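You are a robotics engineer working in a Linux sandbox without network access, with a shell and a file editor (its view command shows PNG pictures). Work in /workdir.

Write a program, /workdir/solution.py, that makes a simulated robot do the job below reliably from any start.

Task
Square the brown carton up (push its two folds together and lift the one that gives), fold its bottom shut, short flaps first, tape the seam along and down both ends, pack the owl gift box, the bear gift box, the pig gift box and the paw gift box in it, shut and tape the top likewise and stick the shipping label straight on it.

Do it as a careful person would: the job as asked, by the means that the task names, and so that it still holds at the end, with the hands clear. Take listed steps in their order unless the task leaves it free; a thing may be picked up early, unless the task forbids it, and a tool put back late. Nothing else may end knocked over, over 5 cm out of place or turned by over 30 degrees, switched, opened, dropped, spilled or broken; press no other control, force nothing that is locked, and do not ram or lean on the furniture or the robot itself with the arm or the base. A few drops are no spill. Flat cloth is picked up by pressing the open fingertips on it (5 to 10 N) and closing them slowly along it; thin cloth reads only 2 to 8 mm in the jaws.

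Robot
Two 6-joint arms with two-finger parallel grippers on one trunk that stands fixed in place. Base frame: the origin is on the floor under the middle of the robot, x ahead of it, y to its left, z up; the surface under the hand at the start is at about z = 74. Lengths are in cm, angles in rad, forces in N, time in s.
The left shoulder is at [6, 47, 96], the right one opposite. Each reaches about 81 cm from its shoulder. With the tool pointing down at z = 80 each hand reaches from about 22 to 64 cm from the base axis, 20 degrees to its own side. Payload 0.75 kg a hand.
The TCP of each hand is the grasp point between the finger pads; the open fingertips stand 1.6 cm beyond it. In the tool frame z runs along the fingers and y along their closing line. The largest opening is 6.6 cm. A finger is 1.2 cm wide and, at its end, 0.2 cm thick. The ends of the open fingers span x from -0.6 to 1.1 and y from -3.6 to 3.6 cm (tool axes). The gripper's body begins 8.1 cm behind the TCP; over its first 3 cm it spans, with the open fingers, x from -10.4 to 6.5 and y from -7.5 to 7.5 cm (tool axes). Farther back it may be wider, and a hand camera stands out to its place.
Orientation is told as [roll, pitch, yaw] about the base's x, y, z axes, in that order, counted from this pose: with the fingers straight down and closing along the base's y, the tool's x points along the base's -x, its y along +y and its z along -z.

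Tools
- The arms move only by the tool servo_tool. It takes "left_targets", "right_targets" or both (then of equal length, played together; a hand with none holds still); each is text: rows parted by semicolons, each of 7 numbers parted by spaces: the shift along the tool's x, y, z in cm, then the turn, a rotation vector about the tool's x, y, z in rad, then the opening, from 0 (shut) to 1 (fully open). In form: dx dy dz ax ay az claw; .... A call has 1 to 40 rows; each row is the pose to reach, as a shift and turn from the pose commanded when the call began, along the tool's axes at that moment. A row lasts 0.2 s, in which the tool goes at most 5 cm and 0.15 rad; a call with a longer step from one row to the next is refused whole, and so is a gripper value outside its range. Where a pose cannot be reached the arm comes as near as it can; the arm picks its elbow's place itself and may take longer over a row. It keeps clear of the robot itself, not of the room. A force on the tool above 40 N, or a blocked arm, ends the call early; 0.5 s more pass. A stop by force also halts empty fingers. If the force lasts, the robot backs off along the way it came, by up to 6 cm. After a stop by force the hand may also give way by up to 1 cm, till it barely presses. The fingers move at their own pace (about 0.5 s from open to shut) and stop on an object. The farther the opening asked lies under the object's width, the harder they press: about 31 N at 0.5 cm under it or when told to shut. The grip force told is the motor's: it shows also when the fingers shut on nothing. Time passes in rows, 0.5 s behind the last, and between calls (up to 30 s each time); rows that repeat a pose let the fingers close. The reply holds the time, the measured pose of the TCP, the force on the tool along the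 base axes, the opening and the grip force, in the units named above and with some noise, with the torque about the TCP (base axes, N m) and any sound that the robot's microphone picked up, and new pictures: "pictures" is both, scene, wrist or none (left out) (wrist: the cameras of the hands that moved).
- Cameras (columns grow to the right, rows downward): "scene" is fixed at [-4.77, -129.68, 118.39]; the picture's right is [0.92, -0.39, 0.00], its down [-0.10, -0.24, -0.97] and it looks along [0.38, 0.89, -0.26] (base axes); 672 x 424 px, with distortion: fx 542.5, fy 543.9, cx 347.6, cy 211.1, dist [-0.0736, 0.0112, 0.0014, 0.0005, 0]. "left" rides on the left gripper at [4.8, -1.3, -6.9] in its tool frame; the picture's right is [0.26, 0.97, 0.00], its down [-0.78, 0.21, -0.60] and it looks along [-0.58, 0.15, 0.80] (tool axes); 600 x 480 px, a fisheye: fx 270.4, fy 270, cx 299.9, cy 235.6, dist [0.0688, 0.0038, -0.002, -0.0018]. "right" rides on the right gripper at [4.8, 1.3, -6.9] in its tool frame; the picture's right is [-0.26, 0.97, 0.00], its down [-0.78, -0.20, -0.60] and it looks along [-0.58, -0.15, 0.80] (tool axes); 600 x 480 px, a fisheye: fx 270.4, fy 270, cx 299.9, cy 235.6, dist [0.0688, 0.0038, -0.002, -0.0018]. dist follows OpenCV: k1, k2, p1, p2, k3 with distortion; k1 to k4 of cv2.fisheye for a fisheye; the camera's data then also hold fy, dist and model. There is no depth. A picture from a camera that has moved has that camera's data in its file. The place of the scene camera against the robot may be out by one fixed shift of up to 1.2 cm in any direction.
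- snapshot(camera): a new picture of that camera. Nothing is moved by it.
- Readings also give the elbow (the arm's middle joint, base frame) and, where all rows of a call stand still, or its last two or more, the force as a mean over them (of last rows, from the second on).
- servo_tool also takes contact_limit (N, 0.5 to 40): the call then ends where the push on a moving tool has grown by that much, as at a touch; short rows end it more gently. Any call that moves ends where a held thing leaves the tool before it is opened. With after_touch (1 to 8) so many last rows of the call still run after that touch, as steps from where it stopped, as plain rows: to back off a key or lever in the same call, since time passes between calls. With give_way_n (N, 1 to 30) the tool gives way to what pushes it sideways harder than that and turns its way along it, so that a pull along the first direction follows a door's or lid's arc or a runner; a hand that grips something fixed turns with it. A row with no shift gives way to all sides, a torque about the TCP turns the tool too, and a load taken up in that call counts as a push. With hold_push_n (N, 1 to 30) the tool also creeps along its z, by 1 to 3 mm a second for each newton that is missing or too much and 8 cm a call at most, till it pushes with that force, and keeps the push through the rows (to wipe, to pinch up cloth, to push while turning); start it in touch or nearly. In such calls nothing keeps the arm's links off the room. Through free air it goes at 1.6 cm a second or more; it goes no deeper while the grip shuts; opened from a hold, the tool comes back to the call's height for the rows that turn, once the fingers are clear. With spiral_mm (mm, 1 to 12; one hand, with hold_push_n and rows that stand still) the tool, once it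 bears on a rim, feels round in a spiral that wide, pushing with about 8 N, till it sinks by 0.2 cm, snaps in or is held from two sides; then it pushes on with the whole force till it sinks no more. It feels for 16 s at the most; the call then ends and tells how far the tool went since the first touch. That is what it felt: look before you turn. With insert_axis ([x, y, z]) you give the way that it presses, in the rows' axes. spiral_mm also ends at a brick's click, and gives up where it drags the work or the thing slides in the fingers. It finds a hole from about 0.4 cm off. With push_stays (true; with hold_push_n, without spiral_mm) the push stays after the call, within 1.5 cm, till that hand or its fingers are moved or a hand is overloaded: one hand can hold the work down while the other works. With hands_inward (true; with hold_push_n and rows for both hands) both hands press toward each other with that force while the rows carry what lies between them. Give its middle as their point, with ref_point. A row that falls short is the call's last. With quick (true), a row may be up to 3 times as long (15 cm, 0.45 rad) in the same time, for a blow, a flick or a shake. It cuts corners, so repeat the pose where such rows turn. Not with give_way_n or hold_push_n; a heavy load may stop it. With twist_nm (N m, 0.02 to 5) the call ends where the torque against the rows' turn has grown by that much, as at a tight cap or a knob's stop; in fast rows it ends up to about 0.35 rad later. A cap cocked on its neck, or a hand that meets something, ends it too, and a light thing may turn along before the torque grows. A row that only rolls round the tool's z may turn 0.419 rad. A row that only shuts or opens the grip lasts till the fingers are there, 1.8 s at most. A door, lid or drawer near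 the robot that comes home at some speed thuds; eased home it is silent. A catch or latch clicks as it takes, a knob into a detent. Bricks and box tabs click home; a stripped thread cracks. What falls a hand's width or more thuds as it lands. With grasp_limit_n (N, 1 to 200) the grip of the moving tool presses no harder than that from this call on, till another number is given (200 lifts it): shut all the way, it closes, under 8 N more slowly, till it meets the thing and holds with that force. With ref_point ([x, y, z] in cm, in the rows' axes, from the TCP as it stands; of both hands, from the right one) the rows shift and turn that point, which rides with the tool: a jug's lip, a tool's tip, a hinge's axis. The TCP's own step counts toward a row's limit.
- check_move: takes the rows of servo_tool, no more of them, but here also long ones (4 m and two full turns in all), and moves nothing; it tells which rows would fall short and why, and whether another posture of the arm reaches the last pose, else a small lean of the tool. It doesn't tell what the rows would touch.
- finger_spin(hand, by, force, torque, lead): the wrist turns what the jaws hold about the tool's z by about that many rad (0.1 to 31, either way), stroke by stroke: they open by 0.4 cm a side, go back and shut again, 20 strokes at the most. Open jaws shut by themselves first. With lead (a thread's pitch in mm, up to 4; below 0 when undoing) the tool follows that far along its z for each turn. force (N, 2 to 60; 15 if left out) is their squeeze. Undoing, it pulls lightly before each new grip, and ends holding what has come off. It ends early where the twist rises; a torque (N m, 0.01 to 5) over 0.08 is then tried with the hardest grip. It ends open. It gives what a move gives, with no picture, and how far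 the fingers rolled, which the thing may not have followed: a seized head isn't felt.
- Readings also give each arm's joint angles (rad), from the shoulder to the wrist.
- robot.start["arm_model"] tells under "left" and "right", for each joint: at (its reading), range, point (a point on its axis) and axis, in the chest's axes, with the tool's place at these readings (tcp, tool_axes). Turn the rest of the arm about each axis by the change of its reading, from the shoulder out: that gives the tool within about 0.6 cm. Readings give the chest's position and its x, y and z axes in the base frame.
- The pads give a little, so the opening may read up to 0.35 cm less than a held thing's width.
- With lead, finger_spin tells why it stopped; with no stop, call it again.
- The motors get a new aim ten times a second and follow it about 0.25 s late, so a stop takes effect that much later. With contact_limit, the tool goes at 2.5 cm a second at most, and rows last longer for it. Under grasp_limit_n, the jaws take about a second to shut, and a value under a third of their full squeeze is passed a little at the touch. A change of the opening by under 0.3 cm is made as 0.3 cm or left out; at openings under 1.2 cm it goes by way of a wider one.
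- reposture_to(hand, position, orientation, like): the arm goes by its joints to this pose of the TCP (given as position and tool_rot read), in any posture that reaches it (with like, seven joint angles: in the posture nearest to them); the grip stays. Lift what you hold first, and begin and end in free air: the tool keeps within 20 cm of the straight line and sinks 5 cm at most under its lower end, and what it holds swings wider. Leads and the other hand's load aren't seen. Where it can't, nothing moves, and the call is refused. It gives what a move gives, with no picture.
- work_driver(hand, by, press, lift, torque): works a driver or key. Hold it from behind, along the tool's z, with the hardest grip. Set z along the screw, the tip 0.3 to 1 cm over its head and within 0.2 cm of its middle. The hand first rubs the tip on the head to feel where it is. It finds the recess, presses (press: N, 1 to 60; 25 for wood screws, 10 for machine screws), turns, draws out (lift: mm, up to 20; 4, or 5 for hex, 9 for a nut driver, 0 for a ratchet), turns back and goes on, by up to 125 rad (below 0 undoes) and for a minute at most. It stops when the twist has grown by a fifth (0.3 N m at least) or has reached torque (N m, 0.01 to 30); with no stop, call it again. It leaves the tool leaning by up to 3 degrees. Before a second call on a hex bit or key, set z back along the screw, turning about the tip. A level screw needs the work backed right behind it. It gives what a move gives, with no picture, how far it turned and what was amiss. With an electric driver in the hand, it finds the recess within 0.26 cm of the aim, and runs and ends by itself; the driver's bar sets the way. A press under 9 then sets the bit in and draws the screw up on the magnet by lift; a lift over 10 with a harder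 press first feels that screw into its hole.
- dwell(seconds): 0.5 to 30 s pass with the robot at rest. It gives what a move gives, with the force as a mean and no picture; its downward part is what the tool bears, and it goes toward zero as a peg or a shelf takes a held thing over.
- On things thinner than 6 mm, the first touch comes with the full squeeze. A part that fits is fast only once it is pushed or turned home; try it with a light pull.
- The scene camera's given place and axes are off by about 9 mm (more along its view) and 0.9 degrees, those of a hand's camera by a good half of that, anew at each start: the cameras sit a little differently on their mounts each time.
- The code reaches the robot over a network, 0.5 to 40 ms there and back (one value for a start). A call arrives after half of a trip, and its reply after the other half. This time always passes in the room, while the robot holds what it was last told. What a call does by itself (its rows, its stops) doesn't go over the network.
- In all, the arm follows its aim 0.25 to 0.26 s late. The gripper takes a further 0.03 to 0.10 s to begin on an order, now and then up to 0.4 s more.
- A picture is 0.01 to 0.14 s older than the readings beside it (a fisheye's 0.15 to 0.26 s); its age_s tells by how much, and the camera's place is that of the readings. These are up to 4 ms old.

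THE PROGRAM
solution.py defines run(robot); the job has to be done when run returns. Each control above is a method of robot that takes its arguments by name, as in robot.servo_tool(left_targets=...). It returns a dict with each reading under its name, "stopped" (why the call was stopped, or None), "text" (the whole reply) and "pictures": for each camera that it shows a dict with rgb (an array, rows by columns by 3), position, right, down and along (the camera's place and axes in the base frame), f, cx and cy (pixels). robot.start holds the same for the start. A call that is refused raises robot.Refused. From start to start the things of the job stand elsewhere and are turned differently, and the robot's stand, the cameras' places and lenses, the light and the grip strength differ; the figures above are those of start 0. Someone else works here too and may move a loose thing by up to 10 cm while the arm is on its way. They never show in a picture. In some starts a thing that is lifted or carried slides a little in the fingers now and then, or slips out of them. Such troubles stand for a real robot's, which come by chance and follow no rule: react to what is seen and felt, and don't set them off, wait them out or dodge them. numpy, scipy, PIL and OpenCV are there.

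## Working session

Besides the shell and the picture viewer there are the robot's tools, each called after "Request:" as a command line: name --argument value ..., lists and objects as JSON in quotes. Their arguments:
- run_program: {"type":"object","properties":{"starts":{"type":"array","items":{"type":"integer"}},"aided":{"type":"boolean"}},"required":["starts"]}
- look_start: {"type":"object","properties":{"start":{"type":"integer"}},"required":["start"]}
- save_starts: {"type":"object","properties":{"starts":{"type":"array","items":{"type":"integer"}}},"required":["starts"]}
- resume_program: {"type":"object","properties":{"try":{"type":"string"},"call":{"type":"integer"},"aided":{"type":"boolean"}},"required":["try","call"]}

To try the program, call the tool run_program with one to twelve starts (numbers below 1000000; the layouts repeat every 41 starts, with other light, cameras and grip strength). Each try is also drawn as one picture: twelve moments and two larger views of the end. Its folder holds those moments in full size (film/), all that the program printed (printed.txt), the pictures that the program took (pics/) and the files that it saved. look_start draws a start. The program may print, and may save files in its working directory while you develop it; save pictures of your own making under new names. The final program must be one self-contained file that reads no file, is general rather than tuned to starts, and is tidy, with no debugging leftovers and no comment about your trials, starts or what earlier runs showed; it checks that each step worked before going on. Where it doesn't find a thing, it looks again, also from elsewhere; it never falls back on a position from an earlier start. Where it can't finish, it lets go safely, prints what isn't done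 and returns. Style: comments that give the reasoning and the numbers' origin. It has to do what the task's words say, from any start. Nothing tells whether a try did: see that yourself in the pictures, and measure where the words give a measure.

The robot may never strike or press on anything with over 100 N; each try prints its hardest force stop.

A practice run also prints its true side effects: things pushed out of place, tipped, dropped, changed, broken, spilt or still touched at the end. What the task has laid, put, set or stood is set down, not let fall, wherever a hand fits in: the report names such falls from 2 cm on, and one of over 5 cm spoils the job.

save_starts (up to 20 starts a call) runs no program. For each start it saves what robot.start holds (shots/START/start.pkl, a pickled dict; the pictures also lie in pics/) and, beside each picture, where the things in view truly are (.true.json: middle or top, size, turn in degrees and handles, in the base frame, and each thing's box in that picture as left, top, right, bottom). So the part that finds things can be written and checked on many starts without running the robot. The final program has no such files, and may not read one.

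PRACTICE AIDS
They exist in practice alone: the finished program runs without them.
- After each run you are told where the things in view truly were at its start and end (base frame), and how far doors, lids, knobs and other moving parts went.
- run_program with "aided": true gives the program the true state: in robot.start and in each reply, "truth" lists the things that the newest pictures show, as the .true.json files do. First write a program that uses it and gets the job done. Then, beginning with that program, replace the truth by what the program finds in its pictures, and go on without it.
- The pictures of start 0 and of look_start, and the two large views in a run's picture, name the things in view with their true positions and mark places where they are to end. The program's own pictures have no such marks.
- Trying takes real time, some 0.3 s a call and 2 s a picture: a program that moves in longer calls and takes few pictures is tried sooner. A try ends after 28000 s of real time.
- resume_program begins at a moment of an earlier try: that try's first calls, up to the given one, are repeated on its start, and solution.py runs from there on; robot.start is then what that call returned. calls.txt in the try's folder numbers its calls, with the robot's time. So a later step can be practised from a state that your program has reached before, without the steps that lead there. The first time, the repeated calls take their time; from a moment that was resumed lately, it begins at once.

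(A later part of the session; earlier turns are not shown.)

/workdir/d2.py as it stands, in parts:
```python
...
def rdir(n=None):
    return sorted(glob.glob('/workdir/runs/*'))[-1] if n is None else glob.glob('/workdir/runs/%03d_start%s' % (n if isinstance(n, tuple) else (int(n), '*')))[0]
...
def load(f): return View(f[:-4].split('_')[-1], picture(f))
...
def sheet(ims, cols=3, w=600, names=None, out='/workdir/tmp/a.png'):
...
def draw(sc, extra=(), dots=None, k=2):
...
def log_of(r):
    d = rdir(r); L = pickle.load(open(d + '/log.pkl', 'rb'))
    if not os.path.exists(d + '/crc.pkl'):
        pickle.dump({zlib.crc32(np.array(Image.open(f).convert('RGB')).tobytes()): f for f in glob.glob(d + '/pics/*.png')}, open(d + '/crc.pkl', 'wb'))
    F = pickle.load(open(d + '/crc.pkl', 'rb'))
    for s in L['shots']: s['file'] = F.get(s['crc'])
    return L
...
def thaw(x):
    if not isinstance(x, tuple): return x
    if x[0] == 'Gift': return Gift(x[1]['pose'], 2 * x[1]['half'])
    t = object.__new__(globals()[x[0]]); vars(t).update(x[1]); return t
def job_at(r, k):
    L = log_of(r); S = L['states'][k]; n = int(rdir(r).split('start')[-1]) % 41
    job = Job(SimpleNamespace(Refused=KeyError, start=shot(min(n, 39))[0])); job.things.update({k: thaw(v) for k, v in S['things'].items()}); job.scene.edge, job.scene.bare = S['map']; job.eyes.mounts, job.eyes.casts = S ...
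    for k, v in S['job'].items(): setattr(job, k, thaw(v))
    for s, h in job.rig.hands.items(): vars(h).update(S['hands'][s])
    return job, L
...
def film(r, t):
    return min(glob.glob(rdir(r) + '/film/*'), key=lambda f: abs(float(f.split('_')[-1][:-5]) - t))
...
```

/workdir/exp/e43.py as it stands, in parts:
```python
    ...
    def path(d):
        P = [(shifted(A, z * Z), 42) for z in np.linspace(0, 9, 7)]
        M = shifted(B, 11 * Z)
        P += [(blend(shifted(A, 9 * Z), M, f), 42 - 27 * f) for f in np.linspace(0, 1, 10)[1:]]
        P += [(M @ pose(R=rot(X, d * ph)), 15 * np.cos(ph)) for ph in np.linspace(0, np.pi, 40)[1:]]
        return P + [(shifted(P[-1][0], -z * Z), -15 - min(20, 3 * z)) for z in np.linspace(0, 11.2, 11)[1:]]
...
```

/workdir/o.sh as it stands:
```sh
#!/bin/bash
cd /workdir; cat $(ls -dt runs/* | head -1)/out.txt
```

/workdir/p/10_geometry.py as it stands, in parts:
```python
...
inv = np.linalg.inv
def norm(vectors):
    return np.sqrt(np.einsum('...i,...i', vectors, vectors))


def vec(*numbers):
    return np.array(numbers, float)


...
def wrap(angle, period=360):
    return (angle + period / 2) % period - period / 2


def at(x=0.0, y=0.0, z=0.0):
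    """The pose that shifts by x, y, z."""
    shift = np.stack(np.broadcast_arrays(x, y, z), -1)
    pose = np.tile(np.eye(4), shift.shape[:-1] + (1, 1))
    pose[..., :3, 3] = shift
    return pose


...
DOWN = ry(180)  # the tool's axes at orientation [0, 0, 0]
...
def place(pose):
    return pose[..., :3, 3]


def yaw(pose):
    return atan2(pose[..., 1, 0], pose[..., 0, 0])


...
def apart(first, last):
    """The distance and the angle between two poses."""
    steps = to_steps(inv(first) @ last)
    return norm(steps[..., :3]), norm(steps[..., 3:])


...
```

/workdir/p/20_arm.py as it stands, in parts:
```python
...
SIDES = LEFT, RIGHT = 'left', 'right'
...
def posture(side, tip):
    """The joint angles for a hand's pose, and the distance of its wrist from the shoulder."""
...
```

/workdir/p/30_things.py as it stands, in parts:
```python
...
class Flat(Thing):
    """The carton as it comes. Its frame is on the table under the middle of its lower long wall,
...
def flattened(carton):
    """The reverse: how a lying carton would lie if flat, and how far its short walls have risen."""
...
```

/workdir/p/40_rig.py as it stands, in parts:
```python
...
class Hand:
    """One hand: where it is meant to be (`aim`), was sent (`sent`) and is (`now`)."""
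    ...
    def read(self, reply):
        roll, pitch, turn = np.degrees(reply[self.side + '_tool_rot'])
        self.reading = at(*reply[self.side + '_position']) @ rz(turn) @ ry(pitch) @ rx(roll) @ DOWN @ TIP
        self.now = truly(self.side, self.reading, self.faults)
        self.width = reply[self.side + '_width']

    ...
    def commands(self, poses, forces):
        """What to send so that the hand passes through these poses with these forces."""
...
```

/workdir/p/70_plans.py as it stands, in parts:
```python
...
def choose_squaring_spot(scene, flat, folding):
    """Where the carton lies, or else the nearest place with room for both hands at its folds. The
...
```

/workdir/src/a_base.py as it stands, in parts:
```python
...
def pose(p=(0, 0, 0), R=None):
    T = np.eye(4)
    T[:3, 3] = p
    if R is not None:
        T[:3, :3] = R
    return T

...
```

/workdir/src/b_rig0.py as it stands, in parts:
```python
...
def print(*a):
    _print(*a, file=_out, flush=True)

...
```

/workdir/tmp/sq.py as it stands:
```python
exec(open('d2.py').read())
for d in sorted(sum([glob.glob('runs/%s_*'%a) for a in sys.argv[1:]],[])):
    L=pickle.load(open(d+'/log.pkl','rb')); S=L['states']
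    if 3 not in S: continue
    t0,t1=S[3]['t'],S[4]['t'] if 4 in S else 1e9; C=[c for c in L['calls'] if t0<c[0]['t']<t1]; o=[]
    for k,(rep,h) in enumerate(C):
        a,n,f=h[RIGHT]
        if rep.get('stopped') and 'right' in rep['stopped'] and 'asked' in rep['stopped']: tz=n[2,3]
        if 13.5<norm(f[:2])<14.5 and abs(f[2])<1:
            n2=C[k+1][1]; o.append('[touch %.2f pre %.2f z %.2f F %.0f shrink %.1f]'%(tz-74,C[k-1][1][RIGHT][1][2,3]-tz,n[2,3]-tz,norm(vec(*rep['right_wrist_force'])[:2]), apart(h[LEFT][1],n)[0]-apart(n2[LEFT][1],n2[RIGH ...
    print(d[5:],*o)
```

```bash
cd /workdir && ./o.sh | cut -c1-150; for n in 11 18 6; do echo; sed -n '/== 3 /,/== 4 /p' runs/089_start$n/out.txt | cut -c1-140 | head -42; done; python3 tmp/sq.py 089
```

```text
  499 #0 see carton ls 1.01 err [-0.1 -0.3 -0.1 -0.2] [ 1 -1 -1 -2 -1] true [ 32.4  -0.4  92.1 136.3] [-10  28 -20 -27 -16]
  499 == 5 fold the short bottom flaps
  516 #1 see carton ls 1.05 err [-0.1 -0.2 -0.   0.3] [ 1  0 -1 -2  0] true [ 32.4  -0.4  92.1 136.3] [-10  28 -20 -27 -16]
  527 #2 see carton rs 1.03 err [ 0.1 -0.  -0.1  0. ] [ 0  2  0  3 -1] true [ 32.4  -0.4  92.1 136.3] [-10  28 -20 -27 -16]
  531   width 0.27 miss [ 0.1 -0.2 -0.2]
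  543 #3 see carton ls 1.03 err [ 0.1  0.1 -0.1  0.1] [ 0  1 -2 -1  1] true [ 35.1  -7.5  92.1 142.6] [ -6  28 -20 -27 -16]
  555 #4 see carton lrs 1.02 err [ 0.2  0.1  0.  -0.2] [ 1  0 -1 -2 -3] true [ 35.1  -7.5  92.1 142.6] [ -6  28 -20 -27 -16]
  555    bend/l 0.2 finger-0x16x18@11 lean=0 tilt=-15 roll=-135 y=0
  555    bend/r 0.7 other lean=0 tilt=0 roll=-180 y=0
  590    held [ 34.6  -7.2  92.1 142.3] [ -3 151 159 -27 -16]
  602 #5 see carton ls 1.05 err [-0.1 -0.2 -0.   0.3] [  0 -10   3  -2  -1] true [ 34.8  -7.4  92.1 142.1] [ -2 100 100 -27 -16]
  602 == 6 fold the long bottom flaps
  605 #6 BAD carton ls 1.02 err [-0.  -0.3  0.   0.3] [  0 -29   4  -2   0] true [ 34.8  -7.4  92.1 142.1] [ -2 100 100 -27 -16]
  617 #7 BAD carton lrs 1.02 err [ 0.  -0.2 -0.1 -0.2] [  1 -31  -1   1   2] true [ 34.8  -7.4  92.1 142.1] [ -2 100 100 -27 -16]
  617    bend/l 0.8 finger-0x16x8@11 lean=42 tilt=15 roll=90 y=0
  645    held [ 34.9  -7.3  92.1 141.2] [-2 92 97 90 90]
  657 #8 BAD carton ls 0.97 err [ 0.1 -0.   0.1  0.2] [  0 -18   1   2   0] true [ 35.1  -7.1  92.1 141.2] [-2 92 97 54 53]
  662 real 226 s, 40 calls, 22 pictures

  310 == 3 square the carton up
  380 #22 BAD carton rs 0.97 err [ 0.1  0.7  0.  -1.4]
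  415 TROUBLE there is no room for the hands at the carton < square_up:2164 raise_walls:2110 approach:2653 approach:1982
  421 == 3 square the carton up
  432 #27 BAD carton rs 0.98 err [ 0.3  0.9  0.  -1.9]
  519 TROUBLE there is no room for the hands at the carton < square_up:2164 raise_walls:2110 approach:2653 approach:1982
  525 == 3 square the carton up
  625 TROUBLE there is no room for the hands at the carton < square_up:2164 raise_walls:2110 approach:2653 approach:1982
  631 == 3 square the carton up
  643    drag/r 0.0 other roll=0 y=0
  728 TROUBLE there is no room for the hands at the carton < square_up:2164 raise_walls:2110 approach:2653 approach:1982
  736 real 753 s, 271 calls, 137 pictures

  278 == 3 square the carton up
  350 TROUBLE the fingertips slipped over the fold < square_up:2164 raise_walls:2140
  362 == 3 square the carton up
  367 #21 see carton rs 0.90 err [-0.4  0.1  0.3  0.6] [ 0  0  0 -1  0] true [ 40.2 -16.1  78.8 -67.8] [-56   0   0   1   0]
  395   touch_table 0.43
  403 TROUBLE the fingertips slipped over the fold < square_up:2164 raise_walls:2135
  415 == 3 square the carton up
  449 TROUBLE the fingertips slipped over the fold < square_up:2164 raise_walls:2135
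  461 == 3 square the carton up
  495 TROUBLE the fingertips slipped over the fold < square_up:2164 raise_walls:2135
  512 real 568 s, 192 calls, 78 pictures

  235 == 3 square the carton up
  254    square/r 0.2 rail-12x2x3@1 x=-2.5 lean=35 swin=-40 roll=-90
  275 TROUBLE the carton does not open < square_up:2164
  287 == 3 square the carton up
  317 STOP stopped in row 4 (right hand): the arm was blocked; the commanded pose is now the measured one
  317 TROUBLE stopped in row 4 (right hand): the arm was blocked; the commanded pose is now the measured one < square_up:2164 raise_walls:21
  326 == 3 square the carton up
  332 #13 BAD carton rs 1.06 err [-0.1 -0.9  0.1 -0.6]
  356 STOP stopped in row 3 (right hand): the arm was blocked; the commanded pose is now the measured one
  356 TROUBLE stopped in row 3 (right hand): the arm was blocked; the commanded pose is now the measured one < square_up:2164 raise_walls:21
  365 == 3 square the carton up
  438 #17 see carton rs 0.92 err [-0.5 -0.1 -0.1  0. ] [ 0 -1 -1 -1 -1] true [ 40.4  -4.6  82.4 -75.5] [3 0 0 1 0]
  438 == 4 stand it up
089_start11
089_start18 [touch 0.16 pre 0.58 z 0.83 F 20 shrink 1.3]
089_start2 [touch 0.29 pre 0.57 z 1.18 F 22 shrink 1.3]
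089_start22 [touch 0.31 pre 0.76 z 1.22 F 18 shrink 1.3]
089_start26 [touch -0.06 pre 0.82 z 1.48 F 21 shrink 1.5]
089_start6 [touch 0.15 pre 0.55 z 0.75 F 20 shrink 0.0] [touch 0.14 pre 0.73 z 0.83 F 21 shrink -0.1] [touch 0.16 pre 0.77 z 0.72 F 22 shrink -0.2] [touch 0.17 pre 0.81 z 0.77 F 19 shrink 1.2]
089_start7 [touch 0.25 pre 0.85 z 1.42 F 22 shrink 1.4]
```

```bash
cd /workdir && export OMP_NUM_THREADS=1 OPENBLAS_NUM_THREADS=1 && cat > tmp/sq2.py <<'E'
exec(open('d2.py').read())
def sq(r, t0=0, t1=9999):
    L=log_of(r)
    for rep,h in L['calls']:
        if t0<rep['t']<t1 and h[LEFT][2][2]==-8 or t0<rep['t']<t1 and 0 :
            l=[l for l in L['looks'] if l['name']=='carton' and l['t']<rep['t']][-1]; F,ris=flattened(thaw(l['after'])); F=F.pose; R=F[:3,:3].T
            print(int(rep['t']), int(yaw(F)), int(ris), *[x for s in SIDES for x in (s[0], place(inv(F)@h[s][0]).round(1), (R@place(h[s][1]-h[s][0])).round(1), (R@h[s][2]).round().astype(int), -(R@rep[s+'_wrist_force']).round().astype(int))], 'd %.1f'%apart(h[LEFT][1],h[RIGHT][1])[0])
if __name__=='__main__':
    for a in sys.argv[1:]:
        r,n,*t=a.split('.'); print(a); sq((int(r),int(n)),*map(float,t))
E
python3 tmp/sq2.py 89.18 89.6 89.2 89.26| sed 's/  */ /g; s/\[ /[/g'
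```

```text
89.18
338 20 2 l [0. 11.3 0.1] [0.1 -0.1 0. ] [0 0 -8] [3 -8 -13] r [0. -27. 0.8] [0.1 -0. -0.2] [0 0 0] [-5 2 3] d 38.3
401 21 35 l [-0. 11.4 0.1] [0. 0. 0.] [0 0 -8] [1 -4 -15] r [0. -24.2 9.1] [0. -0.2 -0.2] [0 0 0] [-5 1 2] d 36.8
403 21 35 l [-0. 11.4 0.1] [0.1 -0.1 0. ] [0 -4 -8] [1 -3 -9] r [0. -24.2 9.1] [-0.1 3.9 0.4] [0 11 -4] [-2 1 0] d 33.1
405 21 35 l [-0. 11.4 0.1] [0.1 -0.1 0. ] [0 -4 -8] [-1 -5 -9] r [0. -24.2 9.1] [-0.2 4.6 0.4] [0 11 -4] [-2 1 -1] d 32.3
410 21 35 l [-0. 11.4 0.1] [0.1 -0.1 0. ] [0 -4 -8] [0 -5 -10] r [0.1 -22.5 21.5] [-0. -0.2 -0.4] [0 0 0] [0 0 2] d 40.0
447 21 36 l [-0. 11.4 0.2] [0. 0. -0.] [0 0 -8] [1 -4 -13] r [0. -24. 9.3] [-0.1 -0. -0.3] [0 0 0] [-5 1 1] d 36.5
449 21 36 l [-0. 11.4 0.2] [0.1 -0.1 0. ] [0 -4 -8] [0 -4 -10] r [0. -24. 9.3] [-0.3 4.7 0.2] [0 11 -4] [-2 1 0] d 32.0
451 21 36 l [-0. 11.4 0.2] [0.1 -0.1 0. ] [0 -4 -8] [0 -4 -10] r [0. -24. 9.3] [-0.3 4.7 0.2] [0 11 -4] [-2 1 0] d 32.0
455 21 36 l [-0. 11.4 0.2] [0.1 -0.1 0. ] [0 -4 -8] [0 -5 -11] r [-0. -22.3 21.5] [-0.1 -0.3 -0.4] [0 0 0] [0 0 2] d 39.9
493 20 34 l [0. 11.2 0.2] [0.1 -0.1 -0. ] [0 0 -8] [3 -13 -15] r [0. -24.2 9.1] [0.1 -0. -0.2] [0 0 0] [-4 1 2] d 36.4
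495 20 34 l [0. 11.2 0.2] [0.1 -0.2 -0. ] [0 -4 -8] [2 -11 -13] r [0. -24.2 9.1] [-0.3 4.5 0.2] [0 11 -4] [-2 2 -1] d 32.1
497 20 34 l [0. 11.2 0.2] [0.1 -0.2 -0. ] [0 -4 -8] [1 -11 -12] r [0. -24.2 9.1] [-0.3 4.5 0.2] [0 11 -4] [-2 1 0] d 32.1
501 20 34 l [0. 11.2 0.2] [0.1 -0.2 -0. ] [0 -4 -8] [1 -10 -13] r [-0.1 -22.6 21.4] [-0.2 -0.1 -0.4] [0 0 0] [0 -1 2] d 39.7
89.6
265 17 2 l [0. 11.3 0.1] [0.2 0.1 0. ] [0 0 -8] [3 -12 -17] r [-2.5 -27. 0.8] [-0. -0.4 -0.2] [0 0 0] [-3 3 1] d 38.9
313 16 2 l [0. 11.3 0.1] [0.3 0. -0. ] [0 0 -8] [3 -9 -14] r [0. -27. 0.9] [0.3 -0.5 -0.2] [0 0 0] [-3 3 2] d 38.8
352 15 2 l [0. 11.3 0.1] [0.3 0. -0. ] [0 0 -8] [3 -5 -14] r [0. -27. 1.] [0.3 -0.5 -0.2] [0 0 0] [-1 1 0] d 38.8
390 14 2 l [0. 11.3 0.1] [0.2 0. -0. ] [0 0 -8] [3 -4 -15] r [0. -27. 1.] [0.3 -0.5 -0.2] [0 0 0] [-2 3 0] d 38.8
89.2
340 11 2 l [0. 11.3 0.2] [-0.1 0.1 0. ] [0 0 -8] [3 -9 -16] r [0. -27. 1.] [-0.1 0. -0.2] [0 0 0] [-3 1 1] d 38.4
89.26
326 0 2 l [0. 11.3 0.3] [0. 0.1 -0. ] [0 0 -8] [0 -1 -11] r [-0. -27. 0.6] [0.3 -0.4 0. ] [0 0 0] [0 3 2] d 38.8
```

```bash
cd /workdir && export OMP_NUM_THREADS=1 OPENBLAS_NUM_THREADS=1 && sed -i 's/h\[LEFT\]\[2\]\[2\]==-8 or.*:$/abs(h[LEFT][2][2]+8)<.2:/' tmp/sq2.py && python3 tmp/sq2.py 89.18.0.360 89.6 89.2 89.26| sed 's/  */ /g; s/\[ /[/g; s/l \[[^]]*\]/l/'; cat > tmp/a.py <<'E'
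exec(open('d2.py').read())
r=(89,18)
sheet([film(r,t) for t in (340,400,449,495)],4,450)
print(sorted(os.listdir(rdir(r)+'/film')))
E
python3 tmp/a.py
```

```text
89.18.0.360
338 20 2 l [0.1 -0.1 0. ] [0 0 -8] [3 -8 -13] r [0. -27. 0.8] [0.1 -0. -0.2] [0 0 0] [-5 2 3] d 38.3
340 20 2 l [0.2 -0. 0. ] [0 -7 -8] [2 -21 -14] r [0. -27. 0.8] [-0.4 0.1 0. ] [0 14 0] [-1 20 1] d 38.2
344 20 2 l [0.3 -0. -0. ] [0 -4 -8] [1 -11 -16] r [0. -24.9 8.2] [-0.4 0.2 0.1] [0 11 -3] [-3 12 -4] d 36.9
349 20 2 l [0.2 -0.1 0. ] [0 -4 -8] [0 -12 -14] r [0. -13.8 16. ] [-0.3 2.3 0.3] [0 8 -12] [-5 3 -12] d 27.9
351 20 2 l [0.2 -0.1 0. ] [0 -4 -8] [0 -9 -12] r [0. -13.8 16. ] [-0.3 2.3 0.3] [0 8 -12] [-3 3 -13] d 27.9
357 20 2 l [0.2 -0.1 -0. ] [0 -4 -8] [1 -11 -16] r [-0.3 -14.4 28.3] [-0.2 -0.1 -0.2] [0 0 0] [0 0 2] d 38.1
89.6
265 17 2 l [0.2 0.1 0. ] [0 0 -8] [3 -12 -17] r [-2.5 -27. 0.8] [-0. -0.4 -0.2] [0 0 0] [-3 3 1] d 38.9
268 17 2 l [0.5 0.2 -0. ] [0 -7 -8] [1 -15 -17] r [-2.5 -27. 0.8] [-0.6 -0. -0. ] [0 14 0] [-2 20 1] d 38.7
271 17 2 l [0.5 0.2 0. ] [0 -4 -8] [4 -18 -18] r [-2.5 -24.9 8.3] [-0.6 -1.3 -0.2] [0 11 -3] [0 18 -1] d 38.7
275 17 2 l [0.5 0.2 0. ] [0 -6 -8] [3 -17 -15] r [-2.5 -27. 0.8] [-0.4 -0. 0.1] [0 11 0] [3 15 -2] d 38.7
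277 17 2 l [0.5 0.2 0. ] [0 -6 -8] [1 -17 -15] r [-2.5 -27. 0.8] [-0.4 -0. 0.1] [0 11 0] [3 15 -1] d 38.7
282 17 2 l [0.3 -0.1 0. ] [0 -6 -8] [-1 -3 -7] r [-4.7 -29.3 13. ] [-0.2 -0. -0.2] [0 0 0] [1 0 2] d 42.8
313 16 2 l [0.3 0. -0. ] [0 0 -8] [3 -9 -14] r [0. -27. 0.9] [0.3 -0.5 -0.2] [0 0 0] [-3 3 2] d 38.8
315 16 2 l [0.5 0.1 -0. ] [0 -7 -8] [2 -18 -16] r [0. -27. 0.9] [-0.2 -0.2 -0.1] [0 14 0] [-1 21 0] d 38.6
316 16 2 l [0.5 0.2 0. ] [0 -5 -8] [1 -2 -4] r [0. -24.9 8.4] [-0.2 -2.3 -6.4] [0 11 -3] [0 1 0] d 38.7
352 15 2 l [0.3 0. -0. ] [0 0 -8] [3 -5 -14] r [0. -27. 1.] [0.3 -0.5 -0.2] [0 0 0] [-1 1 0] d 38.8
354 15 2 l [0.4 0.1 -0.1] [0 -7 -8] [4 -19 -18] r [0. -27. 1.] [-0.3 -0.3 -0.2] [0 14 0] [0 22 1] d 38.7
355 15 2 l [0.4 0.1 -0. ] [0 -5 -8] [1 0 0] r [0. -24.9 8.4] [-0.5 -2.5 -7.3] [0 11 -3] [1 1 -1] d 38.8
390 14 2 l [0.2 0. -0. ] [0 0 -8] [3 -4 -15] r [0. -27. 1.] [0.3 -0.5 -0.2] [0 0 0] [-2 3 0] d 38.8
393 14 2 l [0.3 -0. -0. ] [0 -7 -8] [3 -16 -18] r [0. -27. 1.] [-0.3 -0.2 -0.2] [0 14 0] [-1 19 -1] d 38.5
396 14 2 l [0.3 -0. -0. ] [0 -4 -8] [3 -12 -15] r [0. -24.9 8.4] [-0.4 -0.2 -0.1] [0 11 -3] [0 13 -2] d 37.2
402 14 2 l [0.3 -0.1 -0. ] [0 -4 -8] [1 -10 -14] r [0. -13.8 16.2] [-0.6 1.2 0.2] [0 8 -12] [-1 5 -13] d 28.8
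89.2
340 11 2 l [-0.1 0.1 0. ] [0 0 -8] [3 -9 -16] r [0. -27. 1.] [-0.1 0. -0.2] [0 0 0] [-3 1 1] d 38.4
342 11 2 l [0. 0.1 0. ] [0 -7 -8] [4 -20 -17] r [0. -27. 1.] [-0.7 0.2 0.4] [0 14 0] [0 22 1] d 38.2
346 11 2 l [0. 0.1 -0. ] [0 -4 -8] [3 -15 -16] r [0. -24.9 8.5] [-0.8 0.3 0.2] [0 11 -3] [0 13 -4] d 36.9
351 11 2 l [0. 0.1 -0. ] [0 -4 -8] [2 -13 -13] r [0. -13.8 16.2] [-0.5 1.5 0.2] [0 8 -12] [-5 3 -11] d 28.7
89.26
326 0 2 l [0. 0.1 -0. ] [0 0 -8] [0 -1 -11] r [-0. -27. 0.6] [0.3 -0.4 0. ] [0 0 0] [0 3 2] d 38.8
329 0 2 l [0.9 0.5 -0. ] [0 -7 -8] [3 -21 -16] r [-0. -27. 0.6] [0.3 0.1 0.7] [0 14 0] [0 21 1] d 38.7
332 0 2 l [1. 0.5 -0. ] [0 -4 -8] [-1 -9 -12] r [-0. -24.9 8. ] [-0.2 0.5 0.5] [0 11 -3] [-1 13 -4] d 37.2
338 0 2 l [1.1 0.5 -0. ] [0 -4 -8] [-3 -5 -9] r [-0. -13.8 15.8] [-0.4 0.8 0.1] [0 8 -12] [-3 5 -17] d 29.4
['00_0s.png', '01_19s.png', '02_62s.png', '03_91s.png', '04_160s.png', '05_190s.png', '06_239s.png', '07_284s.png', '08_344s.png', '09_410s.png', '10_477s.png', '11_512s.png']
```

```bash
cd /workdir && export OMP_NUM_THREADS=1 OPENBLAS_NUM_THREADS=1 && cat > tmp/a.py <<'E'
exec(open('d2.py').read())
for d in sorted(glob.glob('runs/0[7-9]*')):
    if not os.path.exists(d+'/log.pkl'): continue
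    L=pickle.load(open(d+'/log.pkl','rb'))
    if not isinstance(L,dict): continue
    C=L['calls']
    for i,(rep,h) in enumerate(C[:-1]):
        a,n,f=h[RIGHT]
        if abs(norm(f[:2])-14)<.3 and abs(f[2])<1:
            H=Hand(RIGHT,rep); H.aim=n; j0=posture(RIGHT,n)[0]
            cmd=H.commands([a],f[None])[0]; j=posture(RIGHT,cmd)[0]
            nx=C[i+1]; 
            print(d[5:], place(n).round(), (j-j0).round(1), 'lead %.1f'%apart(cmd,n)[0], 'felt %.0f'%norm(vec(*rep['right_wrist_force'])), 'd %.1f'%(apart(h[LEFT][1],n)[0]-apart(nx[1][LEFT][1],nx[1][RIGHT][1])[0]), (nx[0]['stopped'] or '')[:16])
E
python3 tmp/a.py
```

```text
075_start0 [ 35. -50.  76.] [-0.2  1.4 -0.6 -0.4  0.5  0.6] lead 0.6 felt 1 d 0.4 
076_start0 [ 36. -53.  75.] [ 4.3  1.2  0.9 -0.1  1.9  1.8] lead 3.5 felt 20 d 0.0 
076_start0 [ 35. -53.  75.] [4.2 1.3 0.4 0.1 1.8 1.2] lead 3.2 felt 20 d 0.1 
076_start0 [ 36. -53.  75.] [4.2 1.3 1.1 0.2 1.8 1.3] lead 3.6 felt 21 d 0.0 
077_start0 [ 35. -53.  75.] [4.1 1.3 0.9 0.8 1.7 1.3] lead 3.4 felt 20 d 1.3 
081_start1 [ 40. -39.  75.] [ 4.7 -0.6  0.6  1.2  1.6 -0.6] lead 3.5 felt 18 d 1.3 
081_start3 [ 35. -37.  75.] [ 3.2 -0.2  0.5  0.4  1.8 -0.6] lead 2.5 felt 19 d 1.2 
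081_start4 [ 41. -46.  75.] [5.3 1.  0.5 1.2 1.6 0.8] lead 4.1 felt 18 d 1.3 
081_start5 [ 35. -43.  75.] [4.1 0.9 0.5 1.  1.7 0.8] lead 2.9 felt 19 d 1.4 
083_start12 [ 35. -53.  75.] [3.8 1.1 0.5 1.1 1.9 0.7] lead 3.0 felt 20 d 1.2 
083_start2 [ 48. -44.  75.] [6.  0.7 0.4 1.7 1.4 0.9] lead 5.1 felt 19 d 0.0 
083_start2 [ 45. -45.  75.] [ 4.8  0.2  0.8  1.7  1.4 -1. ] lead 4.1 felt 18 d 1.3 
083_start26 [ 36. -56.  75.] [4.9 1.4 1.4 0.8 2.3 1.2] lead 4.2 felt 23 d 1.5 
083_start6 [ 51. -34.  75.] [ 7.1 -0.3  0.1  1.   1.9  0.9] lead 6.5 felt 19 d 0.0 
083_start6 [ 51. -34.  75.] [ 7.  -0.3  0.1  0.9  2.1  0.9] lead 6.4 felt 20 d 0.0 
083_start6 [ 51. -34.  75.] [ 7.1 -0.9  0.8  1.4  1.8  0.1] lead 6.6 felt 19 d 0.0 
083_start7 [ 36. -48.  76.] [ 4.5  1.4  0.2 -0.6  2.2  1.6] lead 3.4 felt 23 d 1.4 
089_start18 [ 52. -33.  75.] [ 6.6  0.5 -0.4  1.7  1.1 -0.4] lead 6.1 felt 20 d 1.3 
089_start2 [ 47. -44.  75.] [ 6.3  1.1 -0.2  1.4  1.1  0.9] lead 5.1 felt 22 d 1.3 
089_start22 [ 28. -55.  76.] [3.  1.3 0.1 0.5 1.8 0.9] lead 2.1 felt 18 d 1.3 
089_start26 [ 34. -58.  75.] [ 4.3  1.5  1.8 -0.8  1.7  1.5] lead 4.2 felt 21 d 1.5 
089_start6 [ 51. -34.  75.] [ 7.2 -0.3  0.   1.2  1.8  0.7] lead 6.5 felt 20 d 0.0 
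089_start6 [ 52. -31.  75.] [ 7.4 -1.1  0.9  1.5  2.1 -0.2] lead 7.2 felt 21 d -0.1 stopped in row 4
089_start6 [ 52. -28.  75.] [ 7.6 -1.3  0.8  1.5  1.7 -0.5] lead 7.3 felt 22 d -0.2 stopped in row 3
089_start6 [ 51. -28.  75.] [ 7.1 -1.1  0.4  1.6  1.5  0.7] lead 6.7 felt 19 d 1.2 
089_start7 [ 42. -48.  76.] [ 5.6  1.3  0.8 -0.7  2.2  1.3] lead 4.8 felt 22 d 1.4 
```

```bash
cd /workdir && export OMP_NUM_THREADS=1 OPENBLAS_NUM_THREADS=1 && cat > tmp/drags.py <<'E'
exec(open('d2.py').read())
for d in sorted(glob.glob('runs/'+sys.argv[1]+'*')):
    if not os.path.exists(d+'/log.pkl'): continue
    L=pickle.load(open(d+'/log.pkl','rb')); C=L['calls']
    for i,(rep,h) in enumerate(C[:-1]):
        a,n,f=h[RIGHT]
        if f[2]==-10 and C[i+1][1][RIGHT][2][2]==0:
            ls=[l for l in L['looks'] if l['name']=='carton' and l['true']]
            b=thaw([l for l in ls if l['t']<rep['t']][-1]['true']); e=[l for l in ls if l['t']>rep['t']]
            if not e: continue
            e=thaw(e[0]['true']); a2,n2,_=C[i+1][1][RIGHT]; M=Flat.MIDDLE if isinstance(b,Flat) else at()
            want=at(z=-5)@a2@inv(a)@b.pose
            print(d[5:],int(rep['t']),np.r_[place(b.pose@M)[:2],yaw(b.pose)].round(),'at',place(inv(b.pose@M)@n)[:2].round(1),'roll %d'%wrap(yaw(n@inv(DOWN))-yaw(b.pose)),'want',np.r_[place(want@M-b.pose@M)[:2],yaw(want)-yaw(b.pose)].round(1),'got',np.r_[place(e.pose@M-b.pose@M)[:2],wrap(yaw(e.pose)-yaw(b.pose),180)].round(1))
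E
python3 tmp/drags.py 08 | sed 's/  */ /g; s/\[ /[/g; s/\. / /g; s/\.\]/]/g'; cat > tmp/a.py <<'E'
exec(open('d2.py').read())
job,L=job_at((89,11),3); g,_=choose_squaring_spot(job.scene,job.carton,job.folding)
sheet([draw(job.scene,[g,job.taping],k=4),film((89,11),345),film((89,11),730)],3,560)
E
python3 tmp/a.py
```

```text
081_start3 291 [39 -21 -11] at [0 -0.9] roll 0 want [0.1 2.9 12 ] got [0.4 2.4 3.1]
081_start3 305 [40 -19 -8] at [0.1 -1 ] roll 0 want [-0.4 0.4 9.6] got [0 0.1 0 ]
081_start3 318 [40 -19 -8] at [-0 -0.9] roll 0 want [-0.3 0.2 9.4] got [-0.3 -0.1 0.8]
081_start3 331 [40 -19 -7] at [0 -0.9] roll 0 want [-0.1 0.2 8.5] got [0.1 0.1 0.3]
081_start4 281 [45 -36 6] at [-0.2 -0.4] roll 0 want [-6 8.9 0.2] got [-5.4 8.7 1.8]
081_start5 268 [45 -21 -34] at [-0 -1.6] roll -1 want [-9.4 -3.1 24.4] got [-8.9 -3.3 31.6]
081_start5 284 [36 -24 -2] at [-0.3 -1.2] roll 0 want [0 -0 -7.3] got [0 0 0]
081_start5 297 [36 -24 -2] at [-0.5 -1 ] roll 0 want [-0 0.1 -7.4] got [0.1 0 0.3]
081_start5 310 [36 -24 -2] at [-0.4 -1.1] roll 0 want [-0.1 -0.1 -7.2] got [-0 -0 -0.3]
083_start12 294 [47 -35 3] at [-0.2 -0.8] roll -1 want [-12 0.1 -0 ] got [-12.4 -0.2 1 ]
083_start2 303 [52 -26 0] at [0.7 -0.9] roll -1 want [-9 -0 0.1] got [-8.3 0 14.1]
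083_start2 318 [43 -26 14] at [0.5 -1 ] roll 0 want [-0.8 -0.1 -13.9] got [0.3 0.1 0.8]
083_start2 332 [43 -26 15] at [0.5 -1 ] roll 0 want [-1.1 -0.1 -14.3] got [0 0 0.3]
083_start2 346 [44 -26 15] at [0.6 -1.3] roll 0 want [-1 -0.3 -14.4] got [-0.3 -0.3 -1.1]
083_start2 405 [42 -23 14] at [0.7 -1.4] roll 0 want [0.1 -2.9 -13.7] got [0.7 -2.6 -6.2]
083_start2 419 [43 -26 8] at [0.3 -1.3] roll -1 want [-0.6 -0.5 -7.2] got [-0.3 -0.3 -0.8]
083_start2 432 [43 -26 7] at [0.3 -0.8] roll 0 want [-0.4 -0.3 -7.1] got [0.2 -0.2 -2.3]
083_start22 265 [46 -31 -8] at [-0.6 -0.9] roll 0 want [-12.1 -6.1 0.1] got [-10.6 -6.2 32.8]
083_start22 283 [36 -37 25] at [-0.9 -0.1] roll 0 want [-1.7 -0.5 -33.4] got [-0.2 -0.1 -1.8]
083_start22 300 [36 -38 23] at [-0.9 -0.2] roll 0 want [-1.4 -0.3 -31.6] got [0 0 0]
083_start22 316 [36 -38 23] at [-0.7 -0.4] roll 0 want [-1.4 -0.2 -31.5] got [0.1 -0 -0.1]
083_start22 345 [36 -38 23] at [-0.8 -0.3] roll 0 want [-1.6 -0.3 -30.9] got [0 0 0]
083_start22 361 [36 -38 23] at [-0.8 -0.4] roll 0 want [-1.5 -0.3 -31.3] got [-0.1 0 -0.7]
083_start22 378 [36 -38 22] at [-0.8 -0.3] roll 0 want [-1.5 -0.3 -30.9] got [-0 -0 -1.1]
083_start22 394 [36 -38 21] at [-0.7 -0.4] roll 0 want [-1.4 -0.2 -29.7] got [0 0 0.1]
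083_start22 424 [36 -38 21] at [-0.9 -0.4] roll 0 want [-1.5 -0.1 -28.5] got [-0.1 0 0 ]
083_start22 440 [36 -38 21] at [-0.7 -0.4] roll 0 want [-1.3 -0.2 -29.6] got [0.1 -0 -0.1]
083_start22 456 [36 -38 21] at [-0.7 -0.2] roll 0 want [-1.5 -0.3 -29.7] got [0 0 0]
083_start22 472 [36 -38 21] at [-0.9 -0.3] roll 0 want [-1.4 -0.2 -29.7] got [0.1 0.1 0 ]
083_start6 297 [48 -12 18] at [0.1 -0.8] roll 0 want [0.5 -3.1 1.2] got [0.7 -3 -0 ]
083_start6 355 [47 -12 17] at [0.3 -0.8] roll 0 want [0.6 -3.8 1.8] got [1 -4 1.1]
083_start7 291 [42 -26 0] at [0.1 -1.1] roll 0 want [-5.9 -2.9 -0.4] got [-5.7 -3 0 ]
089_start11 329 [42 -29 24] at [0 -0.6] roll 0 want [-6.2 -3 -24 ] got [-4.1 -2.4 15 ]
089_start11 347 [38 -31 39] at [-0.1 -0.5] roll 0 want [2.9 2.9 -12 ] got [3.3 3 -9.1]
089_start11 366 [41 -28 30] at [0 -0.5] roll 0 want [-6.1 -6.1 -24 ] got [-3.9 -5.2 22.4]
089_start11 384 [37 -34 52] at [0.1 -0.7] roll -1 want [5.9 6 -24 ] got [6.2 6 -22.5]
089_start11 405 [43 -28 30] at [0.1 -0.5] roll 1 want [-9.2 -6.1 -24 ] got [-6.6 -5 27.3]
089_start11 435 [37 -33 57] at [0.3 -0.8] roll -1 want [5.8 6.1 -24 ] got [5.9 6.2 -26 ]
089_start11 455 [43 -26 31] at [0 -0.6] roll 0 want [-6.2 -6.1 -24 ] got [-4 -5.3 24 ]
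089_start11 472 [39 -32 55] at [0.1 -0.4] roll 1 want [5.8 3 -24 ] got [6 3.3 -21.9]
089_start11 493 [45 -28 33] at [-0 -0.5] roll 0 want [-9.2 -6.1 -24 ] got [-6.8 -5.2 19.9]
089_start11 510 [38 -34 53] at [0.1 -0.6] roll 0 want [5.9 5.9 -24 ] got [6.2 6.2 -25.9]
089_start11 541 [44 -27 27] at [-0.1 -0.5] roll 0 want [-9.2 -6 -24 ] got [-6.8 -5.3 26 ]
089_start11 559 [37 -33 53] at [0.1 -0.5] roll 0 want [5.8 5.9 -24 ] got [5.8 6 -26.3]
089_start11 579 [43 -27 27] at [0.1 -0.5] roll 0 want [-9.3 -5.9 -24 ] got [-6.4 -5.1 26.3]
089_start11 597 [37 -32 53] at [0 -0.6] roll 1 want [5.8 2.9 -24 ] got [6 3.3 -23 ]
089_start11 616 [43 -28 30] at [0.1 -0.5] roll 0 want [-6.2 -3.1 -24 ] got [-4.2 -2.7 12 ]
089_start11 646 [38 -31 42] at [0.1 -0.5] roll 0 want [2.8 0 -24 ] got [3.6 0.5 -9.3]
089_start11 665 [42 -31 33] at [-0.3 -0.3] roll 0 want [-6.2 -0.2 -24 ] got [-4.6 0 2.3]
089_start11 683 [37 -31 35] at [0.1 -0.4] roll 0 want [-0.3 -3 -24 ] got [1.1 -2.3 7 ]
089_start11 701 [39 -33 42] at [0 -0.5] roll 0 want [-0.1 3 -24 ] got [0.9 2.9 -12 ]
089_start11 719 [39 -30 30] at [-0.2 -0.5] roll 0 want [-3.2 -3 -24 ] got [-1.8 -2.7 1.1]
089_start18 294 [46 -21 0] at [0.4 -0.8] roll 0 want [-9 0 -0] got [-7.8 -0 22.2]
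089_start18 310 [39 -21 22] at [-0 -0.9] roll 0 want [6 6 0] got [6.3 5.9 -0.5]
089_start2 311 [52 -26 0] at [0.7 -0.5] roll -1 want [-9 0.1 -0 ] got [-8.2 0.2 12.8]
089_start22 272 [46 -31 -8] at [-0.5 -1.1] roll -1 want [-12.1 -5.8 0 ] got [-12.1 -5.7 -2.1]
089_start22 1404 [37 -14 137] at [0.9 0.9] roll 0 want [2 -10 0] got [2 -9.7 -0.5]
089_start26 295 [36 -36 0] at [-0.3 -1.1] roll 0 want [-3 -3 0] got [-3 -3 2]
089_start26 1728 [34 -14 140] at [0.1 0.6] roll 0 want [4.1 -10 -0 ] got [4.1 -9.4 -0.5]
089_start7 277 [42 -26 0] at [0.1 -1 ] roll 0 want [-6 -3 -0] got [-5.4 -2.9 10.7]
089_start7 293 [36 -29 11] at [0.2 -1.2] roll 0 want [3 -0 0] got [3 0.2 -4.6]
```

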